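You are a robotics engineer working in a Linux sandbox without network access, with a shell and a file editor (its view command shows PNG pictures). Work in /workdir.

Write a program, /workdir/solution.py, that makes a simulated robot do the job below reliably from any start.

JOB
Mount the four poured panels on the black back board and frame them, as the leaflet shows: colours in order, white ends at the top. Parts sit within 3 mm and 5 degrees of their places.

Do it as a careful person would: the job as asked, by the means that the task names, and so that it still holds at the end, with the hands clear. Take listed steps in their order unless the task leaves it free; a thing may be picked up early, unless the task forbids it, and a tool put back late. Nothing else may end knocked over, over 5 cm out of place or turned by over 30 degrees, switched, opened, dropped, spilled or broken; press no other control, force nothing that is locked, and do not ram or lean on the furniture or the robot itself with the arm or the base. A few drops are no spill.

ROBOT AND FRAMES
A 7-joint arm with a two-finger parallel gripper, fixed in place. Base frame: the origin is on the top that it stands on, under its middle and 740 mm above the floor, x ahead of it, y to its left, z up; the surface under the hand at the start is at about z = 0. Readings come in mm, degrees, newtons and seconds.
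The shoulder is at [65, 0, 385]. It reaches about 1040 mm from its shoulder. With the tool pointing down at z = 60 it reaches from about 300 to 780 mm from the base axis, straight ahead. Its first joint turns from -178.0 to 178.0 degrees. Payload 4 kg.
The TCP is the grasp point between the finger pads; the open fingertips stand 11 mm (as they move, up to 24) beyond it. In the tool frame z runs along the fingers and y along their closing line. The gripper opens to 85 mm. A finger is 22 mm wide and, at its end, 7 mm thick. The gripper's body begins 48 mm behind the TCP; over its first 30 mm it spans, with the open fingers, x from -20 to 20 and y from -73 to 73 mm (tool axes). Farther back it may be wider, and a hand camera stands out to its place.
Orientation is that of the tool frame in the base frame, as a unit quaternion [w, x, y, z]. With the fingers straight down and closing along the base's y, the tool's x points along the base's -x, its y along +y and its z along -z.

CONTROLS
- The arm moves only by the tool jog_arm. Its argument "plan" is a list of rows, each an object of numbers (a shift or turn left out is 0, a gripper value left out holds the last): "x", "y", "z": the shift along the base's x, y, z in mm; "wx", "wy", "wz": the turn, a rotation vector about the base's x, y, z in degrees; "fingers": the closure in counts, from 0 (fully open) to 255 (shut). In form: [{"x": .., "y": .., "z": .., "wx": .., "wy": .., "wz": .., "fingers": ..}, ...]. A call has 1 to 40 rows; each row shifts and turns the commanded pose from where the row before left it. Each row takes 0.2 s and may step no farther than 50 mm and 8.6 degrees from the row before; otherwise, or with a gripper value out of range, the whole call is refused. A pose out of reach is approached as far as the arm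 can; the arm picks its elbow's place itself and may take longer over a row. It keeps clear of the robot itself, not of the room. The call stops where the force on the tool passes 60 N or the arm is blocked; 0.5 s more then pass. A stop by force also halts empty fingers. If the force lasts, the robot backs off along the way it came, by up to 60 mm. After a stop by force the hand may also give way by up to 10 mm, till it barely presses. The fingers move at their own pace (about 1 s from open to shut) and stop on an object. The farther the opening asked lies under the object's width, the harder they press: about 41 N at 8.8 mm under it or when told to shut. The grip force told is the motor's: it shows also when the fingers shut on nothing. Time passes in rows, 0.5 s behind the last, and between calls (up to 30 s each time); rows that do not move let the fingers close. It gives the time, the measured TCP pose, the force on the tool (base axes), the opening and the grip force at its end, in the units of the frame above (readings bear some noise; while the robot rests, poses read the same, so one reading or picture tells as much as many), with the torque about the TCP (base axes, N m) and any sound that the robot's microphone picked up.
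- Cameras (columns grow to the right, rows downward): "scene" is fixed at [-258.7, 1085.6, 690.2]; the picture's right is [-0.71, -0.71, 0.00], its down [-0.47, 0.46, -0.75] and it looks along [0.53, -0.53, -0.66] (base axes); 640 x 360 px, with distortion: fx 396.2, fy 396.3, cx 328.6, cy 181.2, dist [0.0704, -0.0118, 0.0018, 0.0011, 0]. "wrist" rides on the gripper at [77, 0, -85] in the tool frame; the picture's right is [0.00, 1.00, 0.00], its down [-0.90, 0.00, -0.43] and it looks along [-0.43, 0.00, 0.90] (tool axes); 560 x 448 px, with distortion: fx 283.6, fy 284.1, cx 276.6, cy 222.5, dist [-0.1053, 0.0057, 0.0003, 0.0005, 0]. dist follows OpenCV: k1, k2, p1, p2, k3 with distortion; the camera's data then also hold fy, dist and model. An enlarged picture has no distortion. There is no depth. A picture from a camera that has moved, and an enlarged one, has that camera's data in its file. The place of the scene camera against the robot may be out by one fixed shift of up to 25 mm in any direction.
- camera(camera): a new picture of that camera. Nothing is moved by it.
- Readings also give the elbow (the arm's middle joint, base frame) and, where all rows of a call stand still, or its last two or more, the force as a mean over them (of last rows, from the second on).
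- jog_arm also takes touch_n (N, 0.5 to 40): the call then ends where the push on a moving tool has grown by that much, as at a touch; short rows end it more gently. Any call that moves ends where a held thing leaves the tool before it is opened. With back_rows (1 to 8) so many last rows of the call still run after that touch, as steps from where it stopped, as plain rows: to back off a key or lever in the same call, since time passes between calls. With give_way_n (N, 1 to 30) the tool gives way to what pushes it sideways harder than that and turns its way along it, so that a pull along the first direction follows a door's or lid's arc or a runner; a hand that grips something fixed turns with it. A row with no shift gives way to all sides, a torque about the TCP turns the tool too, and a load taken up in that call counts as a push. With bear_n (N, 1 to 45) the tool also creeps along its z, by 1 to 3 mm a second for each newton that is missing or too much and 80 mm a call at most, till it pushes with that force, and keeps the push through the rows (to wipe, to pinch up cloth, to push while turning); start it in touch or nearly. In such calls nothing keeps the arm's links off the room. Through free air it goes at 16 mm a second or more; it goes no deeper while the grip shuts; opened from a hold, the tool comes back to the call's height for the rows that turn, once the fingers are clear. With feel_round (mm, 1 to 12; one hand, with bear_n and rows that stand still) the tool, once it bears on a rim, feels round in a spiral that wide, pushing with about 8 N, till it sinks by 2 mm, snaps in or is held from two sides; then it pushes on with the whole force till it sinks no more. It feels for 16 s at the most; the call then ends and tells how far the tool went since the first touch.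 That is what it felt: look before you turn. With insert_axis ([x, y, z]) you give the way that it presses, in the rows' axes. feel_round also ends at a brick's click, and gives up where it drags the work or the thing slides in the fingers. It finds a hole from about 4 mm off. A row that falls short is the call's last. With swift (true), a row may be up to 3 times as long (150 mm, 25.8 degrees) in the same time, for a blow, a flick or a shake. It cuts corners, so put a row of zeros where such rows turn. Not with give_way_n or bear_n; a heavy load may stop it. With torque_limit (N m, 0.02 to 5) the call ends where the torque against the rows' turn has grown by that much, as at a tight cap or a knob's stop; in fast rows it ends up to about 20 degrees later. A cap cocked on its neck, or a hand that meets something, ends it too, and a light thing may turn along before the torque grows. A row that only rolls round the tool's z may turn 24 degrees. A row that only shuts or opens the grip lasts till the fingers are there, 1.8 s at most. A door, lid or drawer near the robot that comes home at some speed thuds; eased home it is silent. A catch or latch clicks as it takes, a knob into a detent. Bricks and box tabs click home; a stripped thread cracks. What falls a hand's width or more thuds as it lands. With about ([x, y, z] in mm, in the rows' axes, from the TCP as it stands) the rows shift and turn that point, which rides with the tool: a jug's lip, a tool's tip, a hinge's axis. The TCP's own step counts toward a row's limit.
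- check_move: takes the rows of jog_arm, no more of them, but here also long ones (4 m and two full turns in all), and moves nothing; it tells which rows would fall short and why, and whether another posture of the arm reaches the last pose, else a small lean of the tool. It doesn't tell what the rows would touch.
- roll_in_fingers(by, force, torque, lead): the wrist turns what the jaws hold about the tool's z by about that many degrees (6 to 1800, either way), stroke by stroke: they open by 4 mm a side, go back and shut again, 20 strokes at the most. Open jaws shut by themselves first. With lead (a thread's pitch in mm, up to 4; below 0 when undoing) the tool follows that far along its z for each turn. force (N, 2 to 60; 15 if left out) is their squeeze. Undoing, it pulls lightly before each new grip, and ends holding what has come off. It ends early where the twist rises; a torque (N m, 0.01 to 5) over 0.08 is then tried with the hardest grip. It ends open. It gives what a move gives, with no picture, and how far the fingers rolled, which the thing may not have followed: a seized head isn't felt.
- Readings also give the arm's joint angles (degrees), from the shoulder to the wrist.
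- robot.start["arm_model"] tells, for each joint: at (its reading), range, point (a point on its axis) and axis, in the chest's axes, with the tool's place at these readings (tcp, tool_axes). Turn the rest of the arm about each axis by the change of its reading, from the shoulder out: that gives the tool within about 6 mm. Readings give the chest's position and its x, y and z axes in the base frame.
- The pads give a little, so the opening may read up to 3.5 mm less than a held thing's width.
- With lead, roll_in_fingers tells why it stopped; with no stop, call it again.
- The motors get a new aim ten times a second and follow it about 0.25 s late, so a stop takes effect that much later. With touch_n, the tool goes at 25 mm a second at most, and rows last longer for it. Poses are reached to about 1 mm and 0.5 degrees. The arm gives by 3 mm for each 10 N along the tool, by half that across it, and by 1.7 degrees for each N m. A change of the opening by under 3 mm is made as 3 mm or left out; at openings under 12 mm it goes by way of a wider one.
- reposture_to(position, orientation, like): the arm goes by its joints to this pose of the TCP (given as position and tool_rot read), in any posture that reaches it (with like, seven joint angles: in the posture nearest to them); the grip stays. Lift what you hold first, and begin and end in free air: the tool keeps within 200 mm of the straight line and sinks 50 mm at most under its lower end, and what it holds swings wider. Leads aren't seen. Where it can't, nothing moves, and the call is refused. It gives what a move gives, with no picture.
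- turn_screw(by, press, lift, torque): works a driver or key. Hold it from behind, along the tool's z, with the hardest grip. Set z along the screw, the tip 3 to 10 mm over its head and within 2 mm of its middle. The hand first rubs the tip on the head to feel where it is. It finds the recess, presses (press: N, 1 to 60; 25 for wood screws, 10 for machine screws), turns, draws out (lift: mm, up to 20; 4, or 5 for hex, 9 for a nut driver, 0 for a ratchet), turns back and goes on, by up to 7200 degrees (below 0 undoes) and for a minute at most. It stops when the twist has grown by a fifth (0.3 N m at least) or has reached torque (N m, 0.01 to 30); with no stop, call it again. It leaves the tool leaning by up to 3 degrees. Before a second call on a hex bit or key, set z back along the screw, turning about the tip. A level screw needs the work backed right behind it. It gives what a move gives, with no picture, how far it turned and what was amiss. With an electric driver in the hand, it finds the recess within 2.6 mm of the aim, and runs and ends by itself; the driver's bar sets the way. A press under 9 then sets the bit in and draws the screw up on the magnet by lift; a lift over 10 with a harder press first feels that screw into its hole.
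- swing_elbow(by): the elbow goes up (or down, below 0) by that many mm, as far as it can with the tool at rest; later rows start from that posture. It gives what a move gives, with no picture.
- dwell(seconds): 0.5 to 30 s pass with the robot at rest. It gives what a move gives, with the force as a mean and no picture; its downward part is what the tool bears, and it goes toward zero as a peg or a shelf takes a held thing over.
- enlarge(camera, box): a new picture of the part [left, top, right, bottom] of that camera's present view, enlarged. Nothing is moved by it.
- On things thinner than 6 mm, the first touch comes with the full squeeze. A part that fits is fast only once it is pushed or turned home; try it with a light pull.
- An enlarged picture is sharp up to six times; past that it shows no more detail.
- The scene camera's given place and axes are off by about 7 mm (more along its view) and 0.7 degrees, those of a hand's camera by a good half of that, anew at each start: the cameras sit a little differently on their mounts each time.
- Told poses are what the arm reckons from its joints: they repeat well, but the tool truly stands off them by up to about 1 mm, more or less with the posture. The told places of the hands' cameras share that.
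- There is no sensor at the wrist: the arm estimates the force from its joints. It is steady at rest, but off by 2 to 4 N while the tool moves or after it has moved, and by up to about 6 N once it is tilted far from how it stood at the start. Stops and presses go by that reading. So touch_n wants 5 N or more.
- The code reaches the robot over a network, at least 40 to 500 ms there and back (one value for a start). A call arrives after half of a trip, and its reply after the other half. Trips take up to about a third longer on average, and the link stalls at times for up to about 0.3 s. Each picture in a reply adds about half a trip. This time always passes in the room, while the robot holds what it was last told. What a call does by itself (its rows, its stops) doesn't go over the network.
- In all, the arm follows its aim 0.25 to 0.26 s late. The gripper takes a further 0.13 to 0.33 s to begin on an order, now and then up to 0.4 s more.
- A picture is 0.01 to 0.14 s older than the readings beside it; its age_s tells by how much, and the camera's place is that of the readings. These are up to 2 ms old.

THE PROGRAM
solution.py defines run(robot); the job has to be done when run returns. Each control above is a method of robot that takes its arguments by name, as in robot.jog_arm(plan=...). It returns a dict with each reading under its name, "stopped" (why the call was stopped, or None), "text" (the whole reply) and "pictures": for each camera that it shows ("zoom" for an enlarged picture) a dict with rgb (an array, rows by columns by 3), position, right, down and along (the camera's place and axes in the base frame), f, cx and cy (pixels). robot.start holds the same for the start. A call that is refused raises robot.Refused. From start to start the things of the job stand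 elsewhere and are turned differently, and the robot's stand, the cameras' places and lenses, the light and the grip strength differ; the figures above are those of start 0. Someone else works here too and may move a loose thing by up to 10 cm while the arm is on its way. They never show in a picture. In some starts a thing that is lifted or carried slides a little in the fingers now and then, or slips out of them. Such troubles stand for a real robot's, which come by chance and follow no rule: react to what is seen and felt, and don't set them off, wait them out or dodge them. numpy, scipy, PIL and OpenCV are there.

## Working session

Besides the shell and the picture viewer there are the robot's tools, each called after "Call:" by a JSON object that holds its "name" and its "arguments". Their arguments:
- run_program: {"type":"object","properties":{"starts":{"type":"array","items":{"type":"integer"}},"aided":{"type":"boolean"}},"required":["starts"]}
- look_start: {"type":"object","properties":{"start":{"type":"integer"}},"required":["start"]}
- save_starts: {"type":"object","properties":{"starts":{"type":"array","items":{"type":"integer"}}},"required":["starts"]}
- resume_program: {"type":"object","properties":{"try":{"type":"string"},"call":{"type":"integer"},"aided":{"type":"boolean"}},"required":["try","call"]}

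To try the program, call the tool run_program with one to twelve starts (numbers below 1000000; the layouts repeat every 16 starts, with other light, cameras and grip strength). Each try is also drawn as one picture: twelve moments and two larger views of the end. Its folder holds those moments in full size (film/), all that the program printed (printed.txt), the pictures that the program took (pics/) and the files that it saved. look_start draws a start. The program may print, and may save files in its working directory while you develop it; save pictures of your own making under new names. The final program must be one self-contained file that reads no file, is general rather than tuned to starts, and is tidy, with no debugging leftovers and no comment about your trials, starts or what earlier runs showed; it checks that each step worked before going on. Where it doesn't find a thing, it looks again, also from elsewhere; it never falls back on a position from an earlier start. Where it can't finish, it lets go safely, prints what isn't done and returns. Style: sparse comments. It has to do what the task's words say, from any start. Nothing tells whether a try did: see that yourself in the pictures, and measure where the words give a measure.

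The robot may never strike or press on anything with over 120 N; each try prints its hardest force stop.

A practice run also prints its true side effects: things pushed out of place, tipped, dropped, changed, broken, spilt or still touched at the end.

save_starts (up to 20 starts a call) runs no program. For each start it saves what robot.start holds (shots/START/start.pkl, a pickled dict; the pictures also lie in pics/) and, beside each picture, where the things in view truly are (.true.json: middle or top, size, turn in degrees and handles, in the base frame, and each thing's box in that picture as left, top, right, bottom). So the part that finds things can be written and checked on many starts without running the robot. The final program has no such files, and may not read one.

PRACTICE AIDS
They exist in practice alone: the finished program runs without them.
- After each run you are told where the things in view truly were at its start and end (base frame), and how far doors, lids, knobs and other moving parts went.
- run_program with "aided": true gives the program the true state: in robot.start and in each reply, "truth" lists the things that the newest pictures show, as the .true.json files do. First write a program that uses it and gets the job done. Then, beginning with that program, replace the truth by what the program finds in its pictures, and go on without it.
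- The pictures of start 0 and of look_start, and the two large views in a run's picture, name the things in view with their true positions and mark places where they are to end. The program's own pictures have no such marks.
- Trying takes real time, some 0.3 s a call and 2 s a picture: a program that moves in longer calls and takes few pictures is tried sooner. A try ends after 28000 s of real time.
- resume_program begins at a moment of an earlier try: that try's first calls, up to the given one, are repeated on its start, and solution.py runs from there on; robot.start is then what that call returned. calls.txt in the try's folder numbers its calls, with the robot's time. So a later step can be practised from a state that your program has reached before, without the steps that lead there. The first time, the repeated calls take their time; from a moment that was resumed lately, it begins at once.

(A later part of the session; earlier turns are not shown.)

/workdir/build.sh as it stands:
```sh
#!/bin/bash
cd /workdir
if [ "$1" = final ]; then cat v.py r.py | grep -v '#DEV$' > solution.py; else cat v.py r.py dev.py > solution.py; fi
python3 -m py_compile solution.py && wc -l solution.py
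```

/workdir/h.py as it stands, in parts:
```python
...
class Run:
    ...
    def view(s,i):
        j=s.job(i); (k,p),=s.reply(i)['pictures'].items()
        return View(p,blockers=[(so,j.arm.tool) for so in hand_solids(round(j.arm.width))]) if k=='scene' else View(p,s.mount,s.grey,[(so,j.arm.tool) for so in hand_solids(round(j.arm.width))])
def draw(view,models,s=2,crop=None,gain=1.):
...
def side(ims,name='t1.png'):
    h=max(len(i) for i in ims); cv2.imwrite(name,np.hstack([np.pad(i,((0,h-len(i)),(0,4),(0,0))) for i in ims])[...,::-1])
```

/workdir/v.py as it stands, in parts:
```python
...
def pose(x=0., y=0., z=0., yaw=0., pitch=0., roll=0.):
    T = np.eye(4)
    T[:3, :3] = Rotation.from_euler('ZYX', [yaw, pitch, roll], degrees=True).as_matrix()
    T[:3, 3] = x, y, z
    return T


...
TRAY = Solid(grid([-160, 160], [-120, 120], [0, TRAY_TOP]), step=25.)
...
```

```bash
cd /workdir; grep -v '^travel\|camera\|enlarge\|^   #\|^locate' runs/023_start64/log.txt | cut -c1-250 | head -40
```

```text
leaflet 0.23 stayed 0.00 best 0.00 [439.09 228.32] 82.00
trays ([604.16 480.07], [-18.17 861.08])
cal view 0.98 [ 18.16   8.58 -10.73  -0.06   0.35   0.23]
cal error 0.07 [ -0.02   2.73 -10.66   0.17   0.26   0.12]
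cal view 0.97 [1.88 6.02 0.03 0.09 0.07 0.05]
cal error 0.08 [  2.26   0.14 -11.99   0.24   0.29   0.06]
cal view 0.97 [ 0.07  0.18 -0.14 -0.05  0.02 -0.05]
cal error 0.08 [  2.49   0.12 -11.99   0.24   0.26   0.05]
cal view 0.97 [-0.22  0.24  0.13  0.06 -0.07 -0.01]
cal error 0.08 [  2.1   -0.02 -11.99   0.23   0.31   0.06]
cal view 0.96 [ 0.49 -0.31  0.03 -0.04  0.13  0.  ]
cal error 0.10 [  1.82   0.91 -11.76   0.37   0.34   0.07]
leaflet 0.23 stayed 0.00 best 0.00 [422.77 251.21] 82.00
trays ([587.84 502.97], [-34.49 883.97])
board [285.77 505.21] -81.82 mount [  1.82   0.91 -11.76   0.37   0.34   0.07] grey (0.04, 0.04)
stock ((long, 0.65, [662. 517.  21.]), (long, 0.64, [557. 495.  21.]), (long, 0.49, [561. 475.  20.]), (long, 0.31, [610. 502.  20.]), (long, 0.42, [659. 531.  20.]), (short, 0.72, [610. 506.  20.]), (short, 0.54, [565. 454.  20.]), (short, 0.45, [65
tray [-0.84  5.15 -0.5  -0.01  0.   -0.69] 0.85
stock ((purple, 0.69, [ 89. 647.   8.]), (purple, 0.39, [105. 643.  17.]), (pink, 0.44, [-31. 674.  31.]))
tray [-18.08   6.97   0.01  -0.01   0.02  -0.39] 0.27
===== teal
stock ((teal, 0.27, [-231.  885.   17.]), (teal, 0.27, [-198.  884.   17.]), (purple, 0.67, [ 89. 647.   8.]), (purple, 0.39, [132. 633.  17.]), (pink, 0.45, [-40. 661.  16.]), (pink, 0.27, [-73. 649.  16.]))
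tray [-18.17   7.25  -0.05  -0.01   0.02  -0.33] 0.27
stock ((long, 0.63, [662. 518.  21.]), (long, 0.61, [557. 496.  20.]), (long, 0.38, [666. 497.  20.]), (long, 0.40, [657. 544.  21.]), (long, 0.30, [607. 518.  20.]), (short, 0.72, [610. 507.  20.]), (short, 0.50, [565. 456.  20.]), (short, 0.43, [67
tray [ 0.24 -0.24 -0.36 -0.01  0.01 -0.  ] 0.85
stock ((purple, 0.48, [132. 634.  17.]), (purple, 0.76, [ 87. 651.  17.]), (long, 0.47, [493. 486.  21.]), (long, 0.44, [461. 543.  20.]), (long, 0.47, [493. 486.  21.]), (short, 0.79, [481. 508.  20.]), (short, 0.37, [502. 471.  20.]), (short, 0.43,
stock ((long, 0.65, [662. 517.  21.]), (long, 0.60, [557. 497.  23.]), (long, 0.46, [559. 486.  20.]), (long, 0.29, [610. 504.  20.]), (long, 0.38, [667. 491.  20.]), (short, 0.72, [609. 506.  20.]), (short, 0.49, [565. 456.  21.]), (short, 0.44, [67
tray [-0.32  0.23 -0.47 -0.01  0.    0.02] 0.85
stock ((long, 0.50, [660. 533.  20.]), (long, 0.34, [552. 521.  20.]), (long, 0.78, [663. 518.  20.]), (long, 0.25, [658. 575.  20.]), (long, 0.46, [602. 547.  21.]), (short, 0.54, [655. 557.  20.]), (short, 0.36, [550. 530.  20.]), (short, 0.40, [60
stock ((purple, 0.66, [ 88. 650.  17.]), (purple, 0.39, [133. 633.  17.]), (pink, 0.69, [-71. 634.  17.]), (pink, 0.78, [-70. 635.  17.]))
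stock ((long, 0.36, [559. 479.  20.]), (long, 0.30, [568. 437.  20.]), (short, 0.52, [564. 457.  20.]), (short, 0.37, [569. 432.  20.]), (short, 0.41, [555. 501.  20.]))
TROUBLE the part was not found
stock ((long, 0.61, [662. 518.  21.]), (long, 0.61, [557. 496.  20.]), (long, 0.36, [666. 498.  20.]), (long, 0.30, [609. 509.  20.]), (long, 0.38, [662. 521.  21.]), (short, 0.72, [609. 507.  20.]), (short, 0.50, [564. 456.  20.]), (short, 0.42, [65
tray [ 0.38 -0.02 -0.4  -0.01  0.01 -0.03] 0.85
stock ((purple, 0.69, [ 89. 646.   8.]), (purple, 0.41, [ 88. 650.  17.]), (pink, 0.46, [-43. 658.  17.]))
tray [-17.89   7.5    0.07  -0.     0.    -0.37] 0.26
stock ((purple, 0.49, [128. 636.  20.]), (purple, 0.78, [ 86. 651.  16.]), (long, 0.47, [496. 483.  19.]), (long, 0.45, [462. 542.  20.]), (long, 0.47, [496. 483.  19.]), (short, 0.79, [481. 508.  20.]), (short, 0.79, [481. 508.  20.]), (short, 0.54,
stock ((long, 0.64, [662. 517.  21.]), (long, 0.61, [557. 496.  21.]), (long, 0.44, [559. 475.  21.]), (long, 0.29, [610. 504.  20.]), (long, 0.39, [667. 490.  20.]), (short, 0.72, [609. 506.  20.]), (short, 0.51, [565. 455.  20.]), (short, 0.43, [65
tray [-0.29  0.17 -0.46 -0.01  0.01  0.02] 0.85
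stock ((long, 0.48, [656. 552.  20.]), (long, 0.31, [548. 537.  20.]), (long, 0.79, [663. 518.  21.]), (long, 0.47, [601. 547.  21.]), (short, 0.58, [655. 557.  20.]), (short, 0.44, [548. 538.  20.]), (short, 0.50, [607. 520.  20.]), (short, 0.49, [6
stock ((purple, 0.39, [134. 633.  16.]), (purple, 0.67, [ 88. 650.  17.]), (pink, 0.74, [-71. 635.  17.]), (pink, 0.85, [-70. 635.  17.]))
```

```bash
cd /workdir; ./build.sh; cat > t.py <<'E'
from h import *
r=Run('023_start64'); v=r.view(1)
ms=[(TRAY,pose(604,480,0,101)),(TRAY,pose(-18,861,0,90)),(TRAY,pose(41,477,0,90))]
side([draw(v,ms,2)])
E
python3 t.py; for d in runs/02[1-3]_* runs/01[67]_*; do echo "$(basename $d | cut -c5-) $(grep '^trays' $d/log.txt | tail -1 | sed 's/\.[0-9]*//g') $(grep '^tray ' $d/log.txt | head -2 | awk '{print $NF}' | tr '\n' ' ')"; done | paste - - | column -t -s$'\t'
```

```text
1612 solution.pybash: column: command not found
```

View /workdir/t1.png

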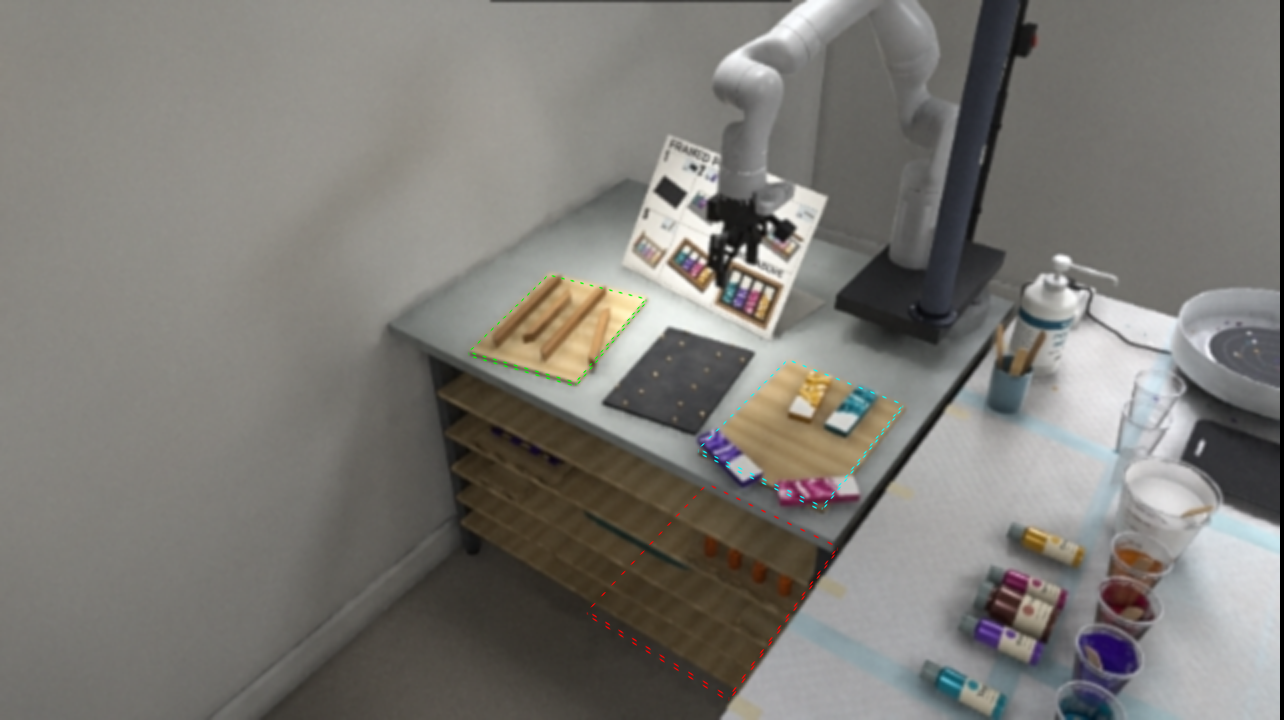

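Call:
{"name": "save_starts", "arguments": {"starts": [200,201,202,203,204,205,206,207,208,209,210,211,212,213,214,215,216,217,218,219]}}

```text
shots/200: start.pkl, pics/000_scene.true.json, pics/000_wrist.true.json
shots/201: start.pkl, pics/000_scene.true.json, pics/000_wrist.true.json
shots/202: start.pkl, pics/000_scene.true.json, pics/000_wrist.true.json
shots/203: start.pkl, pics/000_scene.true.json, pics/000_wrist.true.json
shots/204: start.pkl, pics/000_scene.true.json, pics/000_wrist.true.json
shots/205: start.pkl, pics/000_scene.true.json, pics/000_wrist.true.json
shots/206: start.pkl, pics/000_scene.true.json, pics/000_wrist.true.json
shots/207: start.pkl, pics/000_scene.true.json, pics/000_wrist.true.json
shots/208: start.pkl, pics/000_scene.true.json, pics/000_wrist.true.json
shots/209: start.pkl, pics/000_scene.true.json, pics/000_wrist.true.json
shots/210: start.pkl, pics/000_scene.true.json, pics/000_wrist.true.json
shots/211: start.pkl, pics/000_scene.true.json, pics/000_wrist.true.json
shots/212: start.pkl, pics/000_scene.true.json, pics/000_wrist.true.json
shots/213: start.pkl, pics/000_scene.true.json, pics/000_wrist.true.json
shots/214: start.pkl, pics/000_scene.true.json, pics/000_wrist.true.json
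shots/215: start.pkl, pics/000_scene.true.json, pics/000_wrist.true.json
shots/216: start.pkl, pics/000_scene.true.json, pics/000_wrist.true.json
shots/217: start.pkl, pics/000_scene.true.json, pics/000_wrist.true.json
shots/218: start.pkl, pics/000_scene.true.json, pics/000_wrist.true.json
shots/219: start.pkl, pics/000_scene.true.json, pics/000_wrist.true.json
```

Call:
{"name": "save_starts", "arguments": {"starts": [220,221,222,223,224,225,226,227,228,229,230,231,232,233,234,235,236,237,238,239]}}

```text
shots/220: start.pkl, pics/000_scene.true.json, pics/000_wrist.true.json
shots/221: start.pkl, pics/000_scene.true.json, pics/000_wrist.true.json
shots/222: start.pkl, pics/000_scene.true.json, pics/000_wrist.true.json
shots/223: start.pkl, pics/000_scene.true.json, pics/000_wrist.true.json
shots/224: start.pkl, pics/000_scene.true.json, pics/000_wrist.true.json
shots/225: start.pkl, pics/000_scene.true.json, pics/000_wrist.true.json
shots/226: start.pkl, pics/000_scene.true.json, pics/000_wrist.true.json
shots/227: start.pkl, pics/000_scene.true.json, pics/000_wrist.true.json
shots/228: start.pkl, pics/000_scene.true.json, pics/000_wrist.true.json
shots/229: start.pkl, pics/000_scene.true.json, pics/000_wrist.true.json
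shots/230: start.pkl, pics/000_scene.true.json, pics/000_wrist.true.json
shots/231: start.pkl, pics/000_scene.true.json, pics/000_wrist.true.json
shots/232: start.pkl, pics/000_scene.true.json, pics/000_wrist.true.json
shots/233: start.pkl, pics/000_scene.true.json, pics/000_wrist.true.json
shots/234: start.pkl, pics/000_scene.true.json, pics/000_wrist.true.json
shots/235: start.pkl, pics/000_scene.true.json, pics/000_wrist.true.json
shots/236: start.pkl, pics/000_scene.true.json, pics/000_wrist.true.json
shots/237: start.pkl, pics/000_scene.true.json, pics/000_wrist.true.json
shots/238: start.pkl, pics/000_scene.true.json, pics/000_wrist.true.json
shots/239: start.pkl, pics/000_scene.true.json, pics/000_wrist.true.json
```

Call:
{"name": "save_starts", "arguments": {"starts": [240,241,242,243,244,245,246,247,248,249,250,251,252,253,254,255,256,257,258,259]}}

```text
shots/240: start.pkl, pics/000_scene.true.json, pics/000_wrist.true.json
shots/241: start.pkl, pics/000_scene.true.json, pics/000_wrist.true.json
shots/242: start.pkl, pics/000_scene.true.json, pics/000_wrist.true.json
shots/243: start.pkl, pics/000_scene.true.json, pics/000_wrist.true.json
shots/244: start.pkl, pics/000_scene.true.json, pics/000_wrist.true.json
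shots/245: start.pkl, pics/000_scene.true.json, pics/000_wrist.true.json
shots/246: start.pkl, pics/000_scene.true.json, pics/000_wrist.true.json
shots/247: start.pkl, pics/000_scene.true.json, pics/000_wrist.true.json
shots/248: start.pkl, pics/000_scene.true.json, pics/000_wrist.true.json
shots/249: start.pkl, pics/000_scene.true.json, pics/000_wrist.true.json
shots/250: start.pkl, pics/000_scene.true.json, pics/000_wrist.true.json
shots/251: start.pkl, pics/000_scene.true.json, pics/000_wrist.true.json
shots/252: start.pkl, pics/000_scene.true.json, pics/000_wrist.true.json
shots/253: start.pkl, pics/000_scene.true.json, pics/000_wrist.true.json
shots/254: start.pkl, pics/000_scene.true.json, pics/000_wrist.true.json
shots/255: start.pkl, pics/000_scene.true.json, pics/000_wrist.true.json
shots/256: start.pkl, pics/000_scene.true.json, pics/000_wrist.true.json
shots/257: start.pkl, pics/000_scene.true.json, pics/000_wrist.true.json
shots/258: start.pkl, pics/000_scene.true.json, pics/000_wrist.true.json
shots/259: start.pkl, pics/000_scene.true.json, pics/000_wrist.true.json
```

Call:
{"name": "save_starts", "arguments": {"starts": [260,261,262,263,264,265,266,267,268,269,270,271,272,273,274,275,276,277,278,279]}}

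```text
shots/260: start.pkl, pics/000_scene.true.json, pics/000_wrist.true.json
shots/261: start.pkl, pics/000_scene.true.json, pics/000_wrist.true.json
shots/262: start.pkl, pics/000_scene.true.json, pics/000_wrist.true.json
shots/263: start.pkl, pics/000_scene.true.json, pics/000_wrist.true.json
shots/264: start.pkl, pics/000_scene.true.json, pics/000_wrist.true.json
shots/265: start.pkl, pics/000_scene.true.json, pics/000_wrist.true.json
shots/266: start.pkl, pics/000_scene.true.json, pics/000_wrist.true.json
shots/267: start.pkl, pics/000_scene.true.json, pics/000_wrist.true.json
shots/268: start.pkl, pics/000_scene.true.json, pics/000_wrist.true.json
shots/269: start.pkl, pics/000_scene.true.json, pics/000_wrist.true.json
shots/270: start.pkl, pics/000_scene.true.json, pics/000_wrist.true.json
shots/271: start.pkl, pics/000_scene.true.json, pics/000_wrist.true.json
shots/272: start.pkl, pics/000_scene.true.json, pics/000_wrist.true.json
shots/273: start.pkl, pics/000_scene.true.json, pics/000_wrist.true.json
shots/274: start.pkl, pics/000_scene.true.json, pics/000_wrist.true.json
shots/275: start.pkl, pics/000_scene.true.json, pics/000_wrist.true.json
shots/276: start.pkl, pics/000_scene.true.json, pics/000_wrist.true.json
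shots/277: start.pkl, pics/000_scene.true.json, pics/000_wrist.true.json
shots/278: start.pkl, pics/000_scene.true.json, pics/000_wrist.true.json
shots/279: start.pkl, pics/000_scene.true.json, pics/000_wrist.true.json
```

Call:
{"name": "save_starts", "arguments": {"starts": [280,281,282,283,284,285,286,287,288,289,290,291,292,293,294,295,64,65,68,69]}}

```text
start 280: the simulator could not run this start; take another
shots/281: start.pkl, pics/000_scene.true.json, pics/000_wrist.true.json
shots/282: start.pkl, pics/000_scene.true.json, pics/000_wrist.true.json
shots/283: start.pkl, pics/000_scene.true.json, pics/000_wrist.true.json
shots/284: start.pkl, pics/000_scene.true.json, pics/000_wrist.true.json
shots/285: start.pkl, pics/000_scene.true.json, pics/000_wrist.true.json
shots/286: start.pkl, pics/000_scene.true.json, pics/000_wrist.true.json
shots/287: start.pkl, pics/000_scene.true.json, pics/000_wrist.true.json
shots/288: start.pkl, pics/000_scene.true.json, pics/000_wrist.true.json
shots/289: start.pkl, pics/000_scene.true.json, pics/000_wrist.true.json
shots/290: start.pkl, pics/000_scene.true.json, pics/000_wrist.true.json
shots/291: start.pkl, pics/000_scene.true.json, pics/000_wrist.true.json
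shots/292: start.pkl, pics/000_scene.true.json, pics/000_wrist.true.json
shots/293: start.pkl, pics/000_scene.true.json, pics/000_wrist.true.json
shots/294: start.pkl, pics/000_scene.true.json, pics/000_wrist.true.json
shots/295: start.pkl, pics/000_scene.true.json, pics/000_wrist.true.json
shots/64: start.pkl, pics/000_scene.true.json, pics/000_wrist.true.json
shots/65: start.pkl, pics/000_scene.true.json, pics/000_wrist.true.json
shots/68: start.pkl, pics/000_scene.true.json, pics/000_wrist.true.json
shots/69: start.pkl, pics/000_scene.true.json, pics/000_wrist.true.json
```

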